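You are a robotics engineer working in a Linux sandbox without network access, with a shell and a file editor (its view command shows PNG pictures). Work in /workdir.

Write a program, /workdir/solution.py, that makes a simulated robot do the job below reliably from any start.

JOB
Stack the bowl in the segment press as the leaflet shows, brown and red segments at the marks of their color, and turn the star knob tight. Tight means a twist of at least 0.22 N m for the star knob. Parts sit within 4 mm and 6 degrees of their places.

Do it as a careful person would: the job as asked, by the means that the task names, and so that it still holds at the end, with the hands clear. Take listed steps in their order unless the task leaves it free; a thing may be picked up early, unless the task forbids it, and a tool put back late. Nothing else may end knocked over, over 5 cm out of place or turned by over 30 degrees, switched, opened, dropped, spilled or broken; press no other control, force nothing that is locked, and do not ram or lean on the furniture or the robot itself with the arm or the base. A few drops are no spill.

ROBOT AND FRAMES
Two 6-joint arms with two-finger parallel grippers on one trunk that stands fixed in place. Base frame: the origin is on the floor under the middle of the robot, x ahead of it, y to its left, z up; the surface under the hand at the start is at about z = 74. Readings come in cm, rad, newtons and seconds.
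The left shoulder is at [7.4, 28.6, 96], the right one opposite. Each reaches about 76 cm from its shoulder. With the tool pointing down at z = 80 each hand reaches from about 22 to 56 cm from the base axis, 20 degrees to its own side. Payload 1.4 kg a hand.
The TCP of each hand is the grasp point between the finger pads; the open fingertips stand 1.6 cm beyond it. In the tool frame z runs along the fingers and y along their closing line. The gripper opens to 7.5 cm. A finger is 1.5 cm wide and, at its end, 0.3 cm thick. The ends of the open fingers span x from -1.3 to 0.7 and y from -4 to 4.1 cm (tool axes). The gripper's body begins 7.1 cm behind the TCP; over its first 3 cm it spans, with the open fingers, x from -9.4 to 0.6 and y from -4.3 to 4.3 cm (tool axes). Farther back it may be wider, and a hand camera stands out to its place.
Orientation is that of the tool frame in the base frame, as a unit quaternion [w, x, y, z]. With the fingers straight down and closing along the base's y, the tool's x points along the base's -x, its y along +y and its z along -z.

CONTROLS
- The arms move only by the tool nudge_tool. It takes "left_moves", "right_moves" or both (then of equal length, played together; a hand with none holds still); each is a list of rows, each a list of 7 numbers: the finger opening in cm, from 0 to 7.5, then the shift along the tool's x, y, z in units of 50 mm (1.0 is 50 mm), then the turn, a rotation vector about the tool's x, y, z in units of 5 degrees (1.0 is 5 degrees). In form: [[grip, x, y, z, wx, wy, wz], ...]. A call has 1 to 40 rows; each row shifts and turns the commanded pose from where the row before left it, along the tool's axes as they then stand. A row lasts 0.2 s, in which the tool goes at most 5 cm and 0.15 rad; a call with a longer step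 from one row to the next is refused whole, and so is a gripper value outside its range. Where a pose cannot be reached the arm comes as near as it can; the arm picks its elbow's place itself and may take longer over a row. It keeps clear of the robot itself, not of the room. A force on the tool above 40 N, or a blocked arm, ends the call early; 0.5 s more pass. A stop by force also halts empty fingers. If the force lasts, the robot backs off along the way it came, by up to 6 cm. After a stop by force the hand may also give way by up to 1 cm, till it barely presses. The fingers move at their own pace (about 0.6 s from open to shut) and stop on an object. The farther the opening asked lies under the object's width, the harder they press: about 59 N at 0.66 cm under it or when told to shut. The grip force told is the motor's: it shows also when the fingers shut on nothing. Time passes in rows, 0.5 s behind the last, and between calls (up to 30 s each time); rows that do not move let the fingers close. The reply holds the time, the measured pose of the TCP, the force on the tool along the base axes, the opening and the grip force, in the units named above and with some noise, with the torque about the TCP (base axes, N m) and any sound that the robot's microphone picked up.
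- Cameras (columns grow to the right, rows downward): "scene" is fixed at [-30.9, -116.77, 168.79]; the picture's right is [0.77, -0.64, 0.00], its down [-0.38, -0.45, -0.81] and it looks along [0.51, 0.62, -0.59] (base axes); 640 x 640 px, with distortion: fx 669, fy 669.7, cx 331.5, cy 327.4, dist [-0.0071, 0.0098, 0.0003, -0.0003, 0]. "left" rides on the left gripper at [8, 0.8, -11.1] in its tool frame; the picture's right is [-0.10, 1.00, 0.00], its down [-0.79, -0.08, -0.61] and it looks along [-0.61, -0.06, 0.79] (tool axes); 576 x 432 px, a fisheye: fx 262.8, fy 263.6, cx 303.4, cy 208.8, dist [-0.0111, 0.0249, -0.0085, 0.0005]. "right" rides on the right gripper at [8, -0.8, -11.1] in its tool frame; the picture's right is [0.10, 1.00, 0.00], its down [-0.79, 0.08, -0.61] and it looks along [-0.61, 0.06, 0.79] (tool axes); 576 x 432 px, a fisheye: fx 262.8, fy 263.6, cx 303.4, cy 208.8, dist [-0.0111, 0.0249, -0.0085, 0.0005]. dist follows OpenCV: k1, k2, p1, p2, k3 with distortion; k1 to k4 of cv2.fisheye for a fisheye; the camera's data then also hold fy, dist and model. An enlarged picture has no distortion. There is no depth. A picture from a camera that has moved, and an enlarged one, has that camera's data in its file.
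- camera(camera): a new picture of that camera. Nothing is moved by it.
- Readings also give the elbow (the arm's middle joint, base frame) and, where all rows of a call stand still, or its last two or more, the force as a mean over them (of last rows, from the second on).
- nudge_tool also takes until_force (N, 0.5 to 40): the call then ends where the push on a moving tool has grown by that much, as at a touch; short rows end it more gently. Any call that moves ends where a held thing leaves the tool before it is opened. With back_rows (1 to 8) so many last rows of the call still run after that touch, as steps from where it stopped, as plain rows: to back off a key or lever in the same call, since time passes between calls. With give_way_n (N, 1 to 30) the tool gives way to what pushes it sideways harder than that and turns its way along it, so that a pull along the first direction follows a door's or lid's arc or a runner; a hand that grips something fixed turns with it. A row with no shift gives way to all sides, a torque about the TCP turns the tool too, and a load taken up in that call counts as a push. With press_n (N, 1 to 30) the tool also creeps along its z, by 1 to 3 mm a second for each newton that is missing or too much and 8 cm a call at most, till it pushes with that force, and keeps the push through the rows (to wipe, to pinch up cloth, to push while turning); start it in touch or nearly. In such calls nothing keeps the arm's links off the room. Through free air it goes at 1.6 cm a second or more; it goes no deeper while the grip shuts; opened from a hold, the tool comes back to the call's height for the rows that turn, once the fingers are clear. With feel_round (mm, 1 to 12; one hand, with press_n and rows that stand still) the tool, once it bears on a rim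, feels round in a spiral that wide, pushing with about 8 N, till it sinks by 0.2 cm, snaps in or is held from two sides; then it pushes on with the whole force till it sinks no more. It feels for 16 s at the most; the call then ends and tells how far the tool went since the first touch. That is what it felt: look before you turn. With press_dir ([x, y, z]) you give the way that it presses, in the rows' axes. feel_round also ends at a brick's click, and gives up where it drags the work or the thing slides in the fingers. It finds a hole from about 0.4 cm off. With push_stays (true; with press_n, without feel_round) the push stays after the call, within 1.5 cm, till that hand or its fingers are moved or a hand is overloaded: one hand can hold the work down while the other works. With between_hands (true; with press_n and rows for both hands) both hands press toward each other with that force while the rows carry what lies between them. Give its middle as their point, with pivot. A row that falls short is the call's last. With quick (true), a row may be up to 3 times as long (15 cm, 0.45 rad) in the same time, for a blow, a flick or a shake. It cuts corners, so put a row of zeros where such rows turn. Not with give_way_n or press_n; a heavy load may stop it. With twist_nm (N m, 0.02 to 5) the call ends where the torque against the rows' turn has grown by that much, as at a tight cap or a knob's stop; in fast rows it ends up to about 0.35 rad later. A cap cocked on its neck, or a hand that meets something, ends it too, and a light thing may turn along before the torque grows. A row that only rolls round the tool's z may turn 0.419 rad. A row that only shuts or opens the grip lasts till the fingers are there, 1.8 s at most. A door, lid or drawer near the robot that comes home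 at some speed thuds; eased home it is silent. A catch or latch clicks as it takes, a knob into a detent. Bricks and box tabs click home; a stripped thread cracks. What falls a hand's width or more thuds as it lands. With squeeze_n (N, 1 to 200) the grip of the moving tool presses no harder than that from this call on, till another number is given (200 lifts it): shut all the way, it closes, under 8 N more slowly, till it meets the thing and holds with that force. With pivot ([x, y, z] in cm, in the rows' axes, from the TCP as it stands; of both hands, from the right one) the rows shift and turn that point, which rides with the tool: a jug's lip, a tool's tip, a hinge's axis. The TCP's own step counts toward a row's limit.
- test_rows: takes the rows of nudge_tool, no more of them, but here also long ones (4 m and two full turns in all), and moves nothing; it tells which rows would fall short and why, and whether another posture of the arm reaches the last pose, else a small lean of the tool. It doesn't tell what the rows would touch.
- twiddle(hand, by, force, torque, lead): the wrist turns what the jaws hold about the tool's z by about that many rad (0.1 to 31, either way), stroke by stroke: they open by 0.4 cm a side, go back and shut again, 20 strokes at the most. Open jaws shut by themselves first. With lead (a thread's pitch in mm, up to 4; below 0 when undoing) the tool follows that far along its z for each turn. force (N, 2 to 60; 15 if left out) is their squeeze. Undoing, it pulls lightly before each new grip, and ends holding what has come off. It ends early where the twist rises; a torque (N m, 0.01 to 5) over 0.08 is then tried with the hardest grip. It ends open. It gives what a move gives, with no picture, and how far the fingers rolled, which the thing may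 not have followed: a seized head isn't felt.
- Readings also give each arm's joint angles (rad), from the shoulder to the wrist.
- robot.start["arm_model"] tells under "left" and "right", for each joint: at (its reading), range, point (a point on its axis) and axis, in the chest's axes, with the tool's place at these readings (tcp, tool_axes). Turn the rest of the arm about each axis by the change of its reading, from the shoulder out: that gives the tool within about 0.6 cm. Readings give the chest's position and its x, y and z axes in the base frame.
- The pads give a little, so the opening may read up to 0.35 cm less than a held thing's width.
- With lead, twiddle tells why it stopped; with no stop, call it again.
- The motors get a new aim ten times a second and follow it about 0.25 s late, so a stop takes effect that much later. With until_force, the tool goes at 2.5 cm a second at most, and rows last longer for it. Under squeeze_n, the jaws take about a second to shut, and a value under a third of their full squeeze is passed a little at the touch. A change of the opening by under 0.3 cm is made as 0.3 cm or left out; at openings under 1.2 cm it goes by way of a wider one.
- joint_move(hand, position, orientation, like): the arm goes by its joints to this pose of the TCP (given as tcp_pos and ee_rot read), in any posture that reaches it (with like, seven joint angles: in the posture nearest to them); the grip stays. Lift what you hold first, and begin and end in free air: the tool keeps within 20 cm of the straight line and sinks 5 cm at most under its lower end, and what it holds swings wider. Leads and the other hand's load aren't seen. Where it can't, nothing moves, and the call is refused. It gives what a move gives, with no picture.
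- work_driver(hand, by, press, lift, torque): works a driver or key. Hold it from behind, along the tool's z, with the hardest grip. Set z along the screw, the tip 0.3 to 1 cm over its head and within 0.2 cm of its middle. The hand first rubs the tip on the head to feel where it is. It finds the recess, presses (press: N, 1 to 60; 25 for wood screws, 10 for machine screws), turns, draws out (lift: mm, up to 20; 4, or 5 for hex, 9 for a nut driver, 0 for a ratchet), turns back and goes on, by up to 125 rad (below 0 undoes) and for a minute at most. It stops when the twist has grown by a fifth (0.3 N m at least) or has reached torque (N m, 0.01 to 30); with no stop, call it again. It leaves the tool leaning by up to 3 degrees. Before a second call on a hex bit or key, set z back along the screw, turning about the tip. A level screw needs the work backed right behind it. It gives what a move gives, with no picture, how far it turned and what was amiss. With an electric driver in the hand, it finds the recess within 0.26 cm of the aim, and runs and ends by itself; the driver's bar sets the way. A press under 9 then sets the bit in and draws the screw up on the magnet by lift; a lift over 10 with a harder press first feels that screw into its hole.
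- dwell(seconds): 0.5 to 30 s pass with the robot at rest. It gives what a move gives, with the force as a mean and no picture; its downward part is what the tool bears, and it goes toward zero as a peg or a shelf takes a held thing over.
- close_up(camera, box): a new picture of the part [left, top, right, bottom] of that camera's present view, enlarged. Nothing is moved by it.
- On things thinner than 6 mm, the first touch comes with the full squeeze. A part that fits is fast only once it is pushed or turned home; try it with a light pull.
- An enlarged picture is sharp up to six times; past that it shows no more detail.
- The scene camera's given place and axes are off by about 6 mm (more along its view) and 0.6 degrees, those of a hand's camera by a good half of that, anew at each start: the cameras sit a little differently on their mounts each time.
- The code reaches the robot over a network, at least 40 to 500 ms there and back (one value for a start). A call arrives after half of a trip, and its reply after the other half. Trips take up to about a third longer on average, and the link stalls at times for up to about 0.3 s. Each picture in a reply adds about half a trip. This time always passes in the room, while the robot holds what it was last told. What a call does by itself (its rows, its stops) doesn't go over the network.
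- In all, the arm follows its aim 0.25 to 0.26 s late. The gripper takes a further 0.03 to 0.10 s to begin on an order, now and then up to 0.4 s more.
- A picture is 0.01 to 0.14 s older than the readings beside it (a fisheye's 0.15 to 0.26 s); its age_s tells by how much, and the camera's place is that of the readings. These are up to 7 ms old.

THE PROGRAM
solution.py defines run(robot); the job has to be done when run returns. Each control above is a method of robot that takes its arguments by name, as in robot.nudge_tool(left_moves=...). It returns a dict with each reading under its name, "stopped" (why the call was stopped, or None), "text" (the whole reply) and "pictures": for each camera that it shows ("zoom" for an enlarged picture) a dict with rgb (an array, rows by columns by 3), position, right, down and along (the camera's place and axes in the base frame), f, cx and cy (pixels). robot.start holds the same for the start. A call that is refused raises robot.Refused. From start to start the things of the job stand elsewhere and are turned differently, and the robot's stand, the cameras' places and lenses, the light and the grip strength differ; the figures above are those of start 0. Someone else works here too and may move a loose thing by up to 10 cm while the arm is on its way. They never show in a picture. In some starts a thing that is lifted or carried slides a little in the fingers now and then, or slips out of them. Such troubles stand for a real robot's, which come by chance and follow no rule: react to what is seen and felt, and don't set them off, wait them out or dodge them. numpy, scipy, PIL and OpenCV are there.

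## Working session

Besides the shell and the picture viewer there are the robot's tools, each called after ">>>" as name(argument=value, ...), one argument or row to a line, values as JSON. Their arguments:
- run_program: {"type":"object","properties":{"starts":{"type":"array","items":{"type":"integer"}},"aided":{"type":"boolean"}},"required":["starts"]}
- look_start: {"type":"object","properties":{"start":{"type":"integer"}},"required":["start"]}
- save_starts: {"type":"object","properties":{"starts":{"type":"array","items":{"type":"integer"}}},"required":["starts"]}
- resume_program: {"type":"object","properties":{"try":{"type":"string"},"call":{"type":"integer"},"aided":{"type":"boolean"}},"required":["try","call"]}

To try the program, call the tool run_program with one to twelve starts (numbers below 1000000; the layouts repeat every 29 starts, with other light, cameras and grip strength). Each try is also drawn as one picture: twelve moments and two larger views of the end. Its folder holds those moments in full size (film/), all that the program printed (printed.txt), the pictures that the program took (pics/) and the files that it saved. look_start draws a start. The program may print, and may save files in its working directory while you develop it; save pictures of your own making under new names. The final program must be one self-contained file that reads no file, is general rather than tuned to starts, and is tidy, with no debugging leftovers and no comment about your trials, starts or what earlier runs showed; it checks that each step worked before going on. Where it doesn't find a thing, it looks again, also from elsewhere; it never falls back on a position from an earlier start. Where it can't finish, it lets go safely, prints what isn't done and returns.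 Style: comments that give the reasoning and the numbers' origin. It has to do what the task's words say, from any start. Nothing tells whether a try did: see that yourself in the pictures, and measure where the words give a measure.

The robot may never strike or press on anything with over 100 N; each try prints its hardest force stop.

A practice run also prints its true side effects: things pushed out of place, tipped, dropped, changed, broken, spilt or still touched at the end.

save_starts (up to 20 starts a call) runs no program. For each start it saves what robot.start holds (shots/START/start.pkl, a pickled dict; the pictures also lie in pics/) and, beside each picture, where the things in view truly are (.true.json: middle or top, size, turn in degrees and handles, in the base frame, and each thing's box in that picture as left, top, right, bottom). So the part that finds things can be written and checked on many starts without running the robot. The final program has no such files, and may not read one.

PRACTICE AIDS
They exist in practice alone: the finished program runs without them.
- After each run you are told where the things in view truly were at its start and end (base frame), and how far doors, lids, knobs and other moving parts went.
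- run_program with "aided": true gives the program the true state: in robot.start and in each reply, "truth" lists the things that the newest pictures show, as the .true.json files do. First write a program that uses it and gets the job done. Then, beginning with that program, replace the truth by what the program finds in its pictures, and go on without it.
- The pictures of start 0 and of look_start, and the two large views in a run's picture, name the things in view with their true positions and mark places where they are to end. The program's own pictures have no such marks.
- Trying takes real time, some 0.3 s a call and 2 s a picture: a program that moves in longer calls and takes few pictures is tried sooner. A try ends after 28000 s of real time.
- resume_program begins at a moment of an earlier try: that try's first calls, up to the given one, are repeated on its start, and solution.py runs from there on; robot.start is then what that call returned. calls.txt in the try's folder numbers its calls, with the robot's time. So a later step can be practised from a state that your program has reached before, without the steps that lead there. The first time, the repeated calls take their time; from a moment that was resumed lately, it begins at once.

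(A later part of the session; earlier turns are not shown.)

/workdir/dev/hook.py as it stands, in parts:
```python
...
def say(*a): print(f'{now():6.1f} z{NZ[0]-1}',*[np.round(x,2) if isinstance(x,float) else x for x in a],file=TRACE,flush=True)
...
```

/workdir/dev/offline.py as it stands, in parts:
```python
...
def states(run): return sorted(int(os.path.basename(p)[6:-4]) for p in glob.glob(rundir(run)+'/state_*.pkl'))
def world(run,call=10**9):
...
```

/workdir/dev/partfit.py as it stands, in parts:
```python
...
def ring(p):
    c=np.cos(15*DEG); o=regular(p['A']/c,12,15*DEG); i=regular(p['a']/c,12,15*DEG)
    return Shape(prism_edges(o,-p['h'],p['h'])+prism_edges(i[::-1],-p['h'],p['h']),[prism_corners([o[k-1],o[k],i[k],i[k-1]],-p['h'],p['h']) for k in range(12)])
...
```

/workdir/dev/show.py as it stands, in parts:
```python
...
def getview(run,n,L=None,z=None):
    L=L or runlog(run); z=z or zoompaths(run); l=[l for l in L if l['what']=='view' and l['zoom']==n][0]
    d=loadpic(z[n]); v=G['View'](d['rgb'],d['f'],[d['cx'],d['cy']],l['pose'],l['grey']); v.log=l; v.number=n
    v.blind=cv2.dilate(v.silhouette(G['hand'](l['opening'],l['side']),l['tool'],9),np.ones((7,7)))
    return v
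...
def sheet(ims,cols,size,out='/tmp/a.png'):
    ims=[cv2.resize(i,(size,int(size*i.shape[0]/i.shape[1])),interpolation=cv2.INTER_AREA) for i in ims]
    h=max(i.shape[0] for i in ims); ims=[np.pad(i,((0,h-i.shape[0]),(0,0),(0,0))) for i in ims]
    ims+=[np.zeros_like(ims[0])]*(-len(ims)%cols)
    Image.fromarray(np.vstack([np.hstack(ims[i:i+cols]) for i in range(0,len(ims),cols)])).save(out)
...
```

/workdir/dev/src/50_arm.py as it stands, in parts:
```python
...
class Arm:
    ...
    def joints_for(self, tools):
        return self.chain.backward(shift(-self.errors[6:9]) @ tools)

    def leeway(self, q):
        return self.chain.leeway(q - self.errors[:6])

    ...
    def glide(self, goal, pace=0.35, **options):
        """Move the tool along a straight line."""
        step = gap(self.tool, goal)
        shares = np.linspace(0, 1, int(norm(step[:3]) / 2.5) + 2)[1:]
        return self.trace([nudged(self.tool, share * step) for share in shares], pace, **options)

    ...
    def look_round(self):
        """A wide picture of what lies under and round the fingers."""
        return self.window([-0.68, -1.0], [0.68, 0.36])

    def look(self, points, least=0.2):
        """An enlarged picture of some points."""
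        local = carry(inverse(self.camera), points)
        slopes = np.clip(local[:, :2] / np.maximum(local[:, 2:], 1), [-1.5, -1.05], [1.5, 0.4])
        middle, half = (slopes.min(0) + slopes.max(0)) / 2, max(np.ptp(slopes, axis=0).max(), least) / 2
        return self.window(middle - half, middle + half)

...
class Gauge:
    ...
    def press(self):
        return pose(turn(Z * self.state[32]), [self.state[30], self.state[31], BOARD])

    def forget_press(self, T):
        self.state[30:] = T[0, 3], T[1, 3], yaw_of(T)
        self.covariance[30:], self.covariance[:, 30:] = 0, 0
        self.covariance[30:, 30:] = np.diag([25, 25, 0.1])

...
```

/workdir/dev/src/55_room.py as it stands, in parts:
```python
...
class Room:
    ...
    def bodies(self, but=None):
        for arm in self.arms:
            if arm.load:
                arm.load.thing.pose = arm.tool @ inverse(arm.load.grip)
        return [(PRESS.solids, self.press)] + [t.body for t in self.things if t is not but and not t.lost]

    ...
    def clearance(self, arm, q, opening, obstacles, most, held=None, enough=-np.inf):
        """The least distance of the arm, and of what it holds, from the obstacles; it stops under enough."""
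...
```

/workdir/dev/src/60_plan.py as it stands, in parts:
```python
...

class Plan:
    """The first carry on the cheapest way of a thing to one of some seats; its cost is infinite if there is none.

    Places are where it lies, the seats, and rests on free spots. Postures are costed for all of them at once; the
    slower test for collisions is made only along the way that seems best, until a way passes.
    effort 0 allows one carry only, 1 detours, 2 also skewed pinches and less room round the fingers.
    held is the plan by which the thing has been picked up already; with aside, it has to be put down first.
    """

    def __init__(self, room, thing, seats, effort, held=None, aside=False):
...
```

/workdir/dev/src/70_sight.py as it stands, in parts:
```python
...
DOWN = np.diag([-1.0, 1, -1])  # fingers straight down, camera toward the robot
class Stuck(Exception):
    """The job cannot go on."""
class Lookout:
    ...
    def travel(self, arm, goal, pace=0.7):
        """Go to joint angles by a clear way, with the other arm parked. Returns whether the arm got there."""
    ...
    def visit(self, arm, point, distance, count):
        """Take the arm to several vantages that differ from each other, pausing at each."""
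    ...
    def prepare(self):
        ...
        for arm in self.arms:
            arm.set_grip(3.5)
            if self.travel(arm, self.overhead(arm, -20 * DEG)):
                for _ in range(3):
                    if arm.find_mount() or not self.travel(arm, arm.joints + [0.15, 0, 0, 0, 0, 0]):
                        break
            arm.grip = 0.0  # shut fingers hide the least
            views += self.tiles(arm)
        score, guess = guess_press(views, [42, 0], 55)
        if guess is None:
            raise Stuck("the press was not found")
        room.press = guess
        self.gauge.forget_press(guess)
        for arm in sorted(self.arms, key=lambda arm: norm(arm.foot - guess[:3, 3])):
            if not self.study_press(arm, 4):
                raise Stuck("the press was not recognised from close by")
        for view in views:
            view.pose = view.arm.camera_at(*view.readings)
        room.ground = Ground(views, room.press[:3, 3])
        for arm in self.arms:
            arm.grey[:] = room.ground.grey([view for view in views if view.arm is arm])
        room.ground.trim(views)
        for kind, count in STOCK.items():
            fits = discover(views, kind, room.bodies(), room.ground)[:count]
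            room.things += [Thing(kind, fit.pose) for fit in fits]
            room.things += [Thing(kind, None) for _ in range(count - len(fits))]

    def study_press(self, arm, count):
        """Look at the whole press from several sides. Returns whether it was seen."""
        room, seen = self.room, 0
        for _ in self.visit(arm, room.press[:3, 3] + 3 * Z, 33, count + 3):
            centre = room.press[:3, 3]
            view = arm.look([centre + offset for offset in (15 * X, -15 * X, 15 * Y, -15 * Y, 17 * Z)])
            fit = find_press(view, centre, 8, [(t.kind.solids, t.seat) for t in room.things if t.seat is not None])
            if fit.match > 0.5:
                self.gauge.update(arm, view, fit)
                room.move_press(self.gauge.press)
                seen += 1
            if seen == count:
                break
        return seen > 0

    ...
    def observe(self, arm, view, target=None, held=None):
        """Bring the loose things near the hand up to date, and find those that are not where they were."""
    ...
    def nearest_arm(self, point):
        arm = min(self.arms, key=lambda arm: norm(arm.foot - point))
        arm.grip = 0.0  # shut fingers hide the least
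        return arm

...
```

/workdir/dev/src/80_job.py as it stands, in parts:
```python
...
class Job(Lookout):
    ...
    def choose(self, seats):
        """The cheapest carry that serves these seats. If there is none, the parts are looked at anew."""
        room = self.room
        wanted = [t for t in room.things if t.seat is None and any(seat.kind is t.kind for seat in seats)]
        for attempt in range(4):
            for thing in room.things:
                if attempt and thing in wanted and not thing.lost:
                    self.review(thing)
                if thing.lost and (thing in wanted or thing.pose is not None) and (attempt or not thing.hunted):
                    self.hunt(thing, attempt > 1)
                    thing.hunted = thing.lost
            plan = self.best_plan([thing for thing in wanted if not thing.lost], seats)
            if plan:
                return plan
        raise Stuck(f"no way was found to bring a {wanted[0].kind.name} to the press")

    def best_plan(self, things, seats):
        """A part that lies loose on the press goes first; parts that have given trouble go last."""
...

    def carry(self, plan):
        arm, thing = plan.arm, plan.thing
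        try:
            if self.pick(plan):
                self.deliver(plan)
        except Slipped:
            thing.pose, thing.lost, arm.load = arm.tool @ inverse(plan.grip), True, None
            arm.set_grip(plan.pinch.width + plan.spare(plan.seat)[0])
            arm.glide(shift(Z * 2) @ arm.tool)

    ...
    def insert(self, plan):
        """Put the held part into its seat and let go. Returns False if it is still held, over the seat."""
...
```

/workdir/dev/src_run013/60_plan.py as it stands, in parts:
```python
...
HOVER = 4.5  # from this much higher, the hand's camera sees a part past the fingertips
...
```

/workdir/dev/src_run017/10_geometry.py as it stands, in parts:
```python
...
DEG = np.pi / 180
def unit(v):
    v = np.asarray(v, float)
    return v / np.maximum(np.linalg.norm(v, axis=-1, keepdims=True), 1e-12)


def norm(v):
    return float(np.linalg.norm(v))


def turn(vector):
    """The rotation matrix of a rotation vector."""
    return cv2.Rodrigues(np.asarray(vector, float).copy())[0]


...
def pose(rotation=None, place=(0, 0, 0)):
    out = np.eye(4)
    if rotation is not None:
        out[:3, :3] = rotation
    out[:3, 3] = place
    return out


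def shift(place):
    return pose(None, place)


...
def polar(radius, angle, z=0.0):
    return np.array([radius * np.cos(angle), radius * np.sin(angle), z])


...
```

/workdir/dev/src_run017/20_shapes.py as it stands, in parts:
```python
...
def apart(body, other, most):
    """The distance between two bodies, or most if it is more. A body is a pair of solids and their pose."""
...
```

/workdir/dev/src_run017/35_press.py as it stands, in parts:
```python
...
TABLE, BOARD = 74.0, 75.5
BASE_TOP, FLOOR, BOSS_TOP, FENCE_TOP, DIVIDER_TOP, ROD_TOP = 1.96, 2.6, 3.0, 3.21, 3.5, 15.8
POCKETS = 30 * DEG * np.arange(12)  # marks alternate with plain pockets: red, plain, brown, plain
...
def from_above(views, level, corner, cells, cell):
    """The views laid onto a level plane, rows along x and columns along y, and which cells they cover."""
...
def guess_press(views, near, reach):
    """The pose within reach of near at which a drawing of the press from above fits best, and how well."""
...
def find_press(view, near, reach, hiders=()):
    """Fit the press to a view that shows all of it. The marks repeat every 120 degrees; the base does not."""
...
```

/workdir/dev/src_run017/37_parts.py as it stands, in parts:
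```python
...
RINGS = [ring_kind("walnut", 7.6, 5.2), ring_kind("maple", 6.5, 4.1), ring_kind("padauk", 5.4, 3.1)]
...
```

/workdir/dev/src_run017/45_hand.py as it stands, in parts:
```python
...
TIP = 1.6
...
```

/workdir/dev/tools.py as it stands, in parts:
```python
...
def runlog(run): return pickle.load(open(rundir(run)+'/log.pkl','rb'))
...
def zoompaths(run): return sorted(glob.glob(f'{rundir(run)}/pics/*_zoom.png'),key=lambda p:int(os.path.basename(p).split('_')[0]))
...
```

View /tmp/a.png

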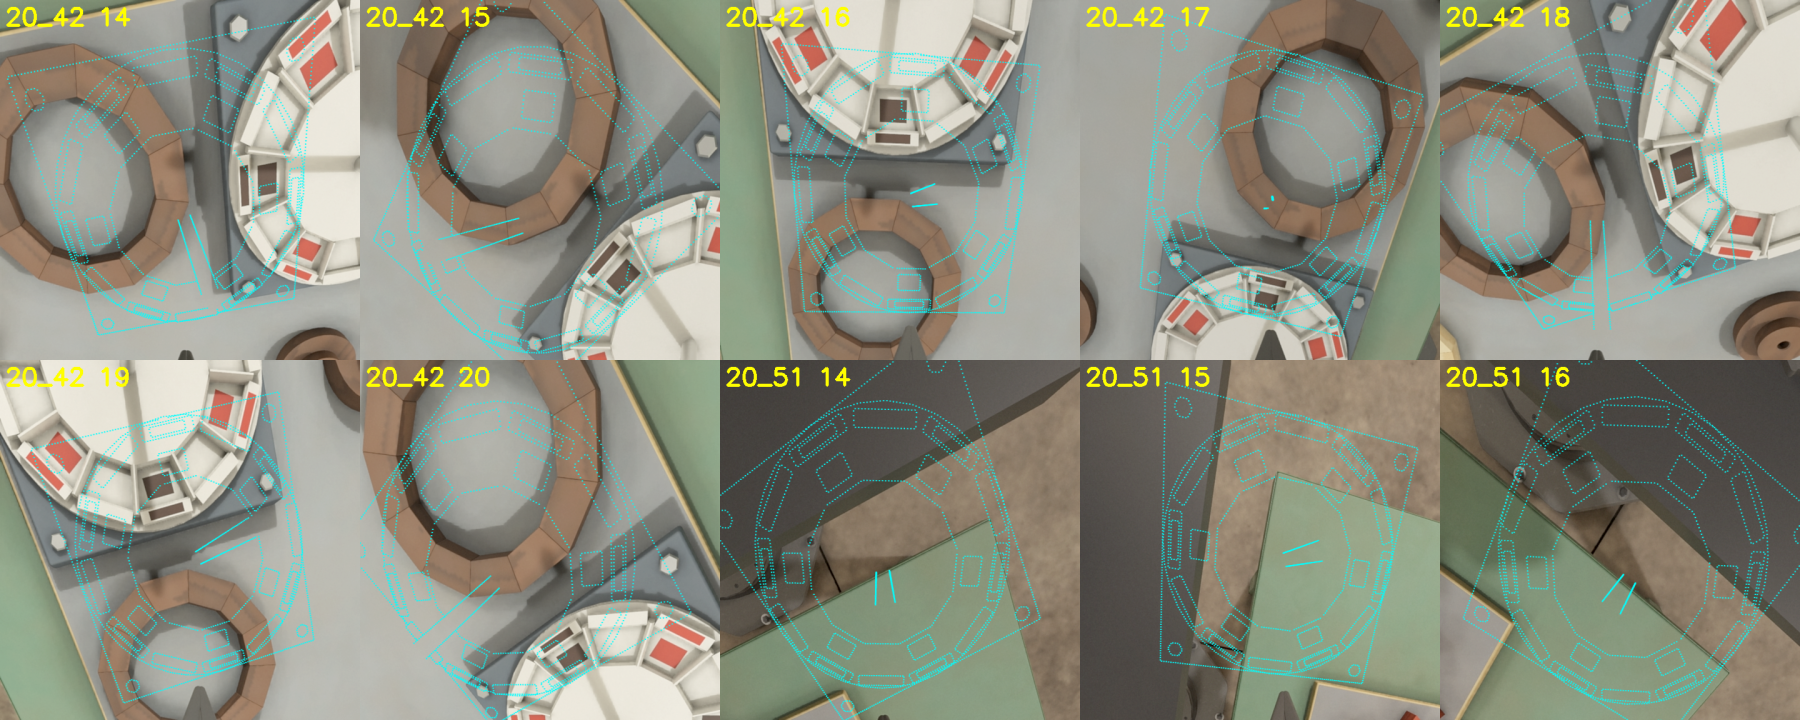

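```bash
cd /workdir/dev; cat > t_guess.py <<'E'
from offline import *
import sys
def survey(run):
    L=runlog(run); z=zoompaths(run)
    ls=[l for l in L if l['what']=='view' and abs(l['low'][1]+1.0)<1e-9 and abs(l['high'][1]-.2)<1e-9 and l['zoom']<16]
    last=[l['press'] for l in L if l['what']=='view' and l.get('press') is not None][-1]
    return [getview(run,l['zoom'],L,z) for l in ls],last
if __name__=='__main__':
    ims=[]
    for run in sys.argv[1:]:
        views,last=survey(run)
        pic,seen=from_above(views,BOARD+FLOOR,[-24,-66],(265,265),.5)
        s,g=guess_press(views,[42,0],55); print(run,len(views),s,g[:2,3],last[:2,3])
        ims.append(np.ascontiguousarray(pic[::-1,::-1].astype(np.uint8)))
    sheet(ims,3,560)
E
python3 t_guess.py 20_42 20_51 20_35 20_48 20_49 20_50
```

```text
20_42 12 0.4747917354106903 [ 41.5 -33. ] [ 41.5 -33. ]
20_51 12 0.4278738498687744 [22. 29.] [22. 29.]
20_35 12 0.6478378772735596 [ 43.  -23.5] [ 37.465 -20.228]
20_48 12 0.777773916721344 [39.5 31. ] [36.521 29.406]
20_49 12 0.6954153180122375 [ 39. -24.] [ 37.086 -22.772]
20_50 12 0.6065698266029358 [ 38.5 -26.5] [ 35.627 -20.028]
```

View /tmp/a.png

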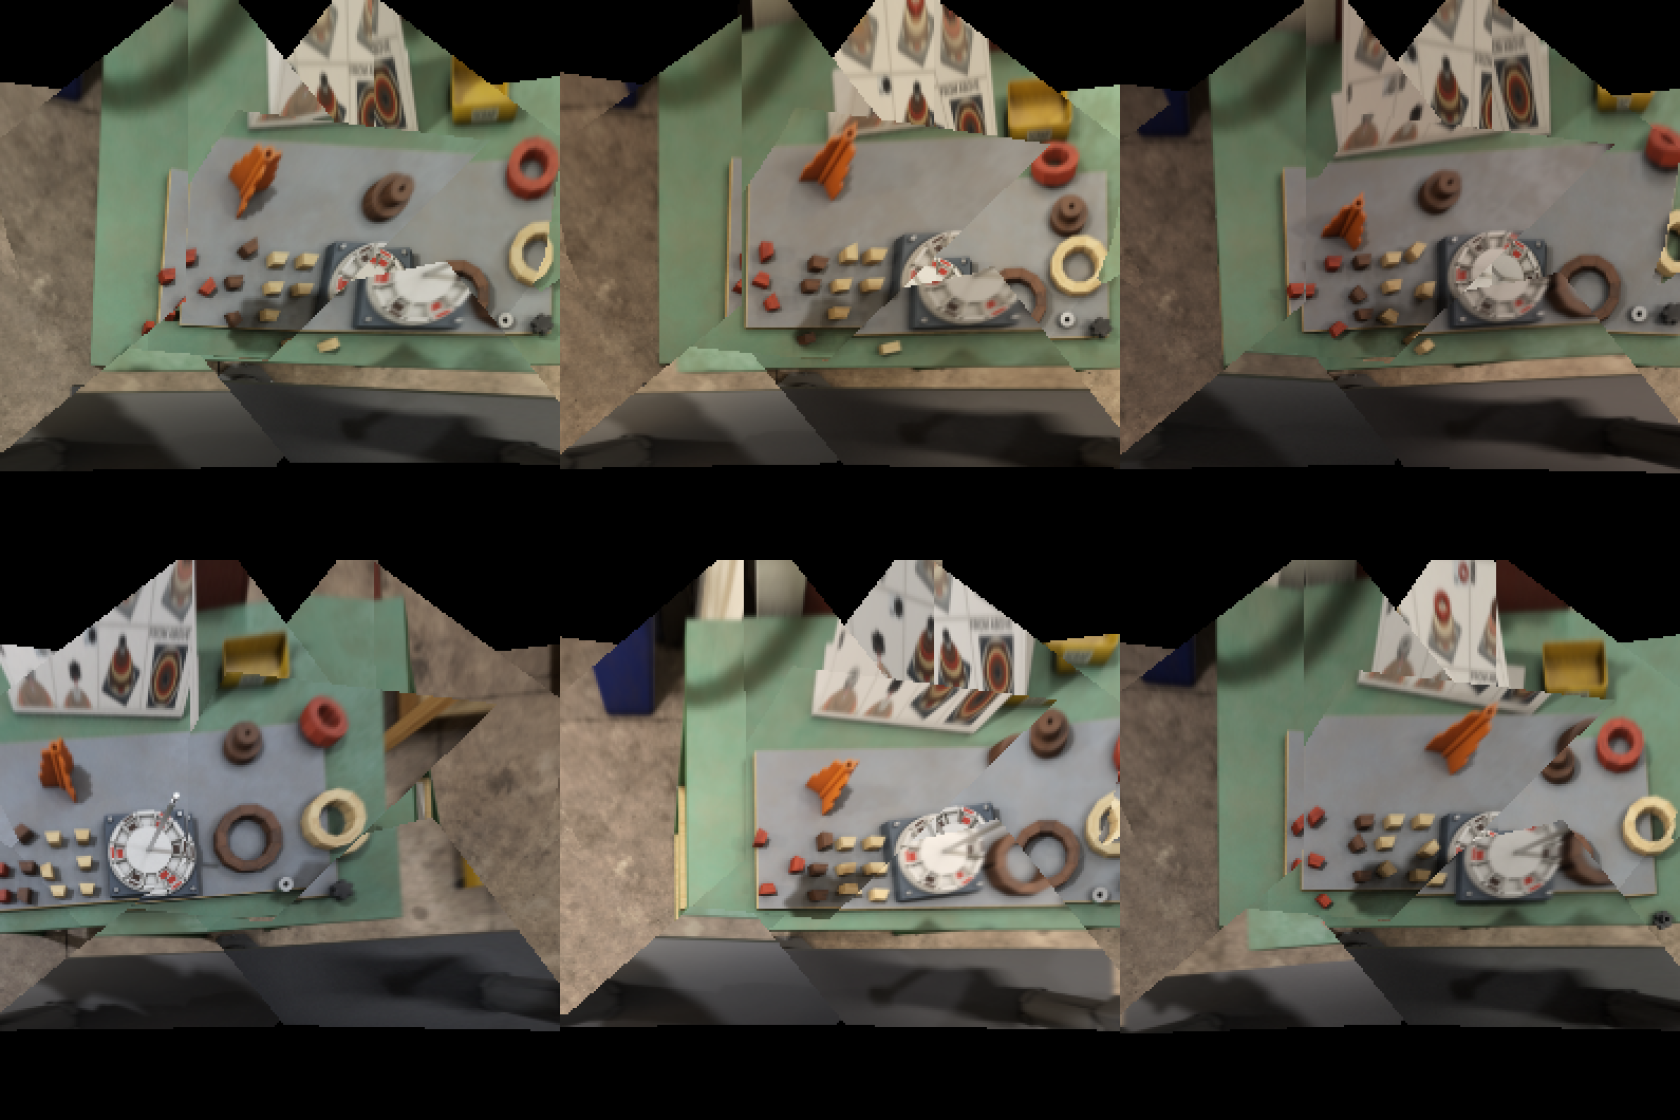

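```bash
cd /workdir/dev; cat > /tmp/t.py <<'E'
import sys; sys.path.insert(0,'/workdir/dev')
from t_guess import *
import time
for run in '20_42 20_51 20_35 20_37 20_39 20_41 20_43 20_45 20_47 20_48 20_49 20_50 17_0 17_3 17_4 17_5 17_7 17_9 17_11 17_15 17_17 17_25'.split():
    views,last=survey(run); t=time.time()
    out=[]
    for i in range(0,len(views),2):
        s,g=guess_press(views[i:i+2],[42,0],55); out.append((s,i//2,g))
    out.sort(key=lambda o:-o[0])
    print(run,last[:2,3].round(),' | '.join(f'{i}:{s:.2f} {(g-last)[:2,3].round().astype(int)}' for s,i,g in out if g is not None),round(time.time()-t,1))
E
python3 /tmp/t.py
```

```text
20_42 [ 42. -33.] 4:0.82 [ 0 14] | 5:0.81 [-2 16] | 2:0.59 [0 0] | 3:0.45 [-2 12] | 1:0.41 [-7 66] | 0:0.40 [-12  72] 0.8
20_51 [22. 29.] 4:0.83 [ 18 -48] | 5:0.82 [ 18 -48] | 2:0.52 [ 20 -60] | 1:0.43 [ 48 -67] | 3:0.43 [ 16 -50] | 0:0.31 [18  3] 0.8
20_35 [ 37. -20.] 4:0.84 [6 1] | 5:0.82 [3 3] | 3:0.62 [ 5 -4] | 2:0.50 [ 4 -4] | 1:0.47 [ 31 -12] | 0:0.38 [ 3 53] 0.7
20_37 [ 48. -20.] 4:0.79 [-1  1] | 5:0.76 [-1  1] | 3:0.49 [-2  1] | 1:0.47 [-6  2] | 2:0.40 [42 28] | 0:0.39 [-7 52] 0.8
20_39 [ 39. -20.] 5:0.83 [1 0] | 4:0.82 [-1  0] | 2:0.54 [ 1 -4] | 0:0.45 [-4 55] | 1:0.41 [-8 50] | 3:0.38 [-3  0] 0.8
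20_41 [ 33. -18.] 5:0.81 [-1  2] | 4:0.80 [1 2] | 2:0.75 [1 1] | 1:0.38 [38 31] | 3:0.34 [ 21 -10] | 0:0.33 [62 48] 0.7
20_43 [ 33. -25.] 4:0.83 [2 0] | 2:0.75 [ 1 -4] | 5:0.73 [2 2] | 3:0.51 [ 0 -3] | 1:0.43 [42 27] | 0:0.40 [ 4 56] 0.8
20_45 [ 38. -20.] 4:0.82 [3 0] | 5:0.80 [5 3] | 2:0.60 [ 3 -4] | 3:0.48 [ 0 -3] | 1:0.42 [41 20] | 0:0.36 [ 4 52] 0.8
20_47 [ 43. -20.] 4:0.81 [4 1] | 5:0.80 [4 3] | 3:0.59 [ 1 -2] | 1:0.53 [ 5 -3] | 2:0.48 [22 11] | 0:0.41 [-4 52] 0.8
20_48 [37. 29.] 1:0.82 [1 0] | 0:0.77 [3 2] | 5:0.63 [0 8] | 2:0.54 [0 0] | 4:0.37 [ 29 -82] | 3:0.36 [ 57 -54] 0.8
20_49 [ 37. -23.] 5:0.81 [3 3] | 4:0.81 [5 0] | 2:0.72 [ 2 -1] | 3:0.65 [ 3 -4] | 1:0.40 [-7 48] | 0:0.38 [29 50] 0.8
20_50 [ 36. -20.] 4:0.83 [-1  2] | 5:0.81 [0 2] | 2:0.72 [ 3 -6] | 0:0.41 [60 55] | 1:0.41 [19 36] | 3:0.35 [42 -1] 0.8
17_0 [ 38. -20.] 4:0.83 [4 1] | 5:0.82 [2 3] | 3:0.59 [ 3 -2] | 2:0.58 [ 2 -2] | 1:0.40 [1 1] | 0:0.34 [-6 57] 0.8
17_3 [ 28. -21.] 4:0.72 [2 0] | 2:0.70 [ 3 -3] | 5:0.69 [2 1] | 1:0.50 [45 21] | 0:0.43 [68 48] | 3:0.35 [2 0] 0.8
17_4 [ 39. -20.] 4:0.83 [1 0] | 5:0.82 [3 3] | 2:0.69 [-1 -2] | 1:0.41 [14 35] | 3:0.40 [-4 -2] | 0:0.37 [-4 53] 0.8
17_5 [ 36. -22.] 5:0.82 [1 4] | 4:0.81 [3 2] | 2:0.71 [ 1 -4] | 3:0.50 [ 4 -1] | 0:0.39 [ 2 53] | 1:0.35 [ 8 53] 0.7
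17_7 [39. 30.] 1:0.78 [0 0] | 0:0.69 [1 0] | 5:0.55 [1 7] | 2:0.54 [-1  0] | 4:0.37 [ 26 -83] | 3:0.34 [ 58 -56] 0.7
17_9 [37. 32.] 1:0.80 [1 0] | 0:0.75 [1 0] | 5:0.49 [6 9] | 2:0.44 [1 1] | 4:0.40 [ 29 -15] | 3:0.38 [ 60 -61] 0.8
17_11 [ 38. -20.] 4:0.82 [3 1] | 5:0.81 [2 2] | 2:0.49 [ 1 -8] | 3:0.48 [ 3 -2] | 1:0.43 [16 36] | 0:0.38 [58 55] 0.8
17_15 [38. 30.] 1:0.84 [ 1 -1] | 0:0.65 [ 1 -2] | 2:0.65 [ 2 -1] | 5:0.64 [0 8] | 4:0.35 [ 29 -81] | 3:0.30 [ 55 -54] 0.9
17_17 [ 39. -20.] 4:0.83 [-1  0] | 5:0.82 [1 1] | 2:0.58 [0 2] | 0:0.44 [-5 53] | 1:0.38 [-8 52] | 3:0.36 [36 -2] 0.8
17_25 [ 30. -19.] 4:0.79 [0 0] | 2:0.70 [ 3 -6] | 5:0.64 [ 0 -2] | 1:0.42 [21 34] | 0:0.38 [ 6 53] | 3:0.33 [46 -4] 0.8
```

```bash
cd /workdir/dev; cp -r src src_run020; python3 - <<'E'
import re
def sub(path,old,new):
    s=open(path).read(); assert s.count(old)==1,(path,old,s.count(old)); open(path,'w').write(s.replace(old,new))
sub('src/70_sight.py','''        score, guess = guess_press(views, [42, 0], 55)
        if guess is None:
            raise Stuck("the press was not found")
        room.press = guess
        self.gauge.forget_press(guess)
        for arm in sorted(self.arms, key=lambda arm: norm(arm.foot - guess[:3, 3])):
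            if not self.study_press(arm, 4):
                raise Stuck("the press was not recognised from close by")
        for view in views:
''','''        self.locate_press(views)
        for view in views:
''')
sub('src/70_sight.py','''    def study_press(self, arm, count):
        """Look at the whole press from several sides. Returns whether it was seen."""
        room, seen = self.room, 0
        for _ in self.visit(arm, room.press[:3, 3] + 3 * Z, 33, count + 3):
            centre = room.press[:3, 3]
            view = arm.look([centre + offset for offset in (15 * X, -15 * X, 15 * Y, -15 * Y, 17 * Z)])
            fit = find_press(view, centre, 8, [(t.kind.solids, t.seat) for t in room.things if t.seat is not None])
''','''    def locate_press(self, views):
        """Try the likeliest places of the press from close by.

        Until the arms are calibrated, views from different postures disagree by up to 15 cm; so each pair of
        tiles makes its own guess.
        """
        guesses = [guess_press(pair, [42, 0], 55) for pair in zip(views[::2], views[1::2])]
        for score, guess in sorted(guesses, key=lambda entry: -entry[0]):
            if score > 0.3:
                self.room.press = guess
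                self.gauge.forget_press(guess)
                near, far = sorted(self.arms, key=lambda arm: norm(arm.foot - guess[:3, 3]))
                if self.study_press(near, 4):
                    self.study_press(far, 4)
                    return
        raise Stuck("the press was not found")

    def study_press(self, arm, count):
        """Look at the whole press from several sides, widely at first. Returns whether it was seen."""
        room, seen = self.room, 0
        seated = [(thing.kind.solids, thing.seat) for thing in room.things if thing.seat is not None]
        for _ in self.visit(arm, room.press[:3, 3] + 3 * Z, 33, count + 3):
            centre, reach = room.press[:3, 3], 6 if seen else 14
            view = arm.look([centre + 17 * Z] + [centre + polar(9 + reach, angle) for angle in POCKETS[::3]])
            fit = find_press(view, centre, reach, seated)
''')
sub('src/60_plan.py','''class Plan:
''','''def hook_for(room, arm, ring):
    """A tool pose with the shut fingertips in a ring's hole, the deeper the better, and a free pull toward the arm."""
    centre, obstacles = ring.pose[:3, 3], room.obstacles(ring)
    outward = np.arctan2(*(centre - arm.foot)[1::-1])

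    def is_clear(tool, way, bodies):
        joints = arm.joints_for(np.array([shift(share * way) @ tool for share in np.linspace(0, 1, 5)]))
        return arm.leeway(joints).min() > 0.05 and all(room.clearance(arm, q, 0, bodies, 0.3) >= 0.3 for q in joints)

    pulls = [-polar(9, outward + swing * DEG) for swing in (0, 20, -20, 40, -40)]
    pulls = [pull for pull in pulls if all(apart((ring.kind.solids, shift(share * pull) @ ring.pose), body, 1) > 0.5
                                           for share in (0.3, 0.65, 1) for body in room.bodies(ring))]
    for height, lean, roll, beyond, pull in itertools.product(
            (0.6, 0.9, 1.2), range(30, 61, 3), (90, -90, 45, -45, 0), np.arange(-3, 1.6, 0.5), pulls):
        R = turn(Z * outward) @ turn(-Y * lean * DEG) @ turn(Z * roll * DEG) @ DOWN
        tool = pose(R, centre * [1, 1, 0] - beyond * unit(pull) + Z * (BOARD + height) - R @ (TIP * Z))
        if is_clear(tool, Z * HOVER, [ring.body] + obstacles) and is_clear(tool, pull, obstacles):
            return tool, pull
    return None, None


class Plan:
''')
sub('src/80_job.py','''            if plan:
                return plan
        raise Stuck''','''            if plan:
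                return plan
            if wanted[0].kind in RINGS and not wanted[0].lost:
                self.draw_nearer(wanted[0])
        raise Stuck''')
sub('src/80_job.py','''    def carry(self, plan):
''','''    def draw_nearer(self, ring):
        """Hook a ring that lies too far off to be gripped, and draw it over the board toward the arm."""
        arm = self.nearest_arm(ring.pose[:3, 3])
        if norm((ring.pose[:3, 3] - arm.foot)[:2]) < 55:  # then distance is not what hinders
            return
        tool, pull = hook_for(self.room, arm, ring)
        if tool is not None and self.travel(arm, arm.joints_for(shift(Z * HOVER) @ tool)):
            self.observe(arm, arm.look_round(), ring)
            tool, pull = hook_for(self.room, arm, ring)
            say("HOOK", tool is not None and tool[:3, 3], tool is not None and tool[:3, 2], pull)
        if tool is not None and not ring.lost and self.travel(arm, arm.joints_for(shift(Z * HOVER) @ tool)):
            if not arm.glide(tool, 0.25, free=False) and not arm.glide(shift(pull) @ tool, 0.15, free=False):
                ring.pose = shift(pull - unit(pull)) @ ring.pose  # the fingers meet its wall after about 1 cm
            arm.glide(shift(Z * HOVER) @ arm.tool)

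    def carry(self, plan):
''')
E
cat > t_plans.py <<'E'
"""python3 t_plans.py RUN..: first-carry plans for each part, with the earlier steps' parts seated"""
from offline import *
import time
def lean(T): return round(float(np.degrees(np.arccos(min(1,-T[2,2])))))
only=[a[5:].split(',') for a in sys.argv[1:] if a.startswith('only=')]
for run in [a for a in sys.argv[1:] if '=' not in a]:
    job=world(run,states(run)[0]); room=job.room; out=[]; t0=time.time()
    for step in job.steps:
        while any(s.thing is None for s in step):
            seats=[s for s in step if s.thing is None]
            wanted=[t for t in room.things if t.seat is None and any(s.kind is t.kind for s in seats)]
            live=[t for t in wanted if not t.lost]
            skip=only and not any(w in wanted[0].kind.name for w in only[0])
            p=None if skip else job.best_plan(live,seats)
            t=p.thing if p else wanted[0]; tag=t.kind.name[0]+t.kind.name.split()[-1][0]
            if p:
                if p.effort or p.cost>17: out.append(f'{tag}:e{p.effort} c{p.cost:.0f} l{lean(t.pose@p.grip)} p{p.pinches.index(p.pinch)}')
            elif not skip:
                h=''
                if t.kind in RINGS and not t.lost:
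                    arm=job.nearest_arm(t.pose[:3,3]); t1=time.time(); tool,pull=hook_for(room,arm,t)
                    h=f' r{norm((t.pose[:3,3]-arm.foot)[:2]):.1f} hook '+('NONE' if tool is None else f'l{lean(tool)} z{carry(tool,Z*TIP)[2]:.1f} {time.time()-t1:.0f}s')
                out.append(f'**{tag}:{"LOST" if t.lost else "NOPLAN"}{h}**')
            s=[s for s in seats if s.kind is t.kind][0]; s.thing=t; t.seat=s.pose; t.pose=room.press@s.pose; t.lost=False
    print(run,' | '.join(out),f'{time.time()-t0:.0f}s',flush=True)
E
python3 build.py hook.py opt_survey.py; cat opt_survey.py; python3 t_plans.py only=ring,spider,disc 17_0 17_4 20_35 20_37 20_39 20_45 20_47 20_48 20_49 20_50
```

```text
2590 lines
def _work(self): save_log(); dump_state(self)
Job.work=_work; Job.finish=lambda self:None; Job.undone=lambda self:[]
17_0 **pr:NOPLAN r69.1 hook l45 z76.4 3s** 8s
17_4 ss:e0 c19 l40 p1 | **pr:NOPLAN r63.7 hook l30 z76.1 0s** 4s
20_35 **pr:NOPLAN r67.2 hook l39 z76.4 3s** 6s
20_37 ss:e0 c24 l50 p0 | **pr:NOPLAN r70.9 hook l51 z76.4 2s** 5s
20_39 **pr:NOPLAN r69.7 hook NONE** 9s
20_45 ss:e0 c19 l40 p1 | pr:e2 c40 l32 p7 4s
20_47 ss:e0 c21 l45 p1 | **pr:NOPLAN r61.7 hook l30 z76.1 0s** 4s
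20_48 **pr:NOPLAN r60.7 hook l30 z76.1 0s** 3s
20_49 **pr:NOPLAN r61.9 hook l30 z76.1 0s** 3s
20_50 pr:e2 c43 l45 p5 3s
```

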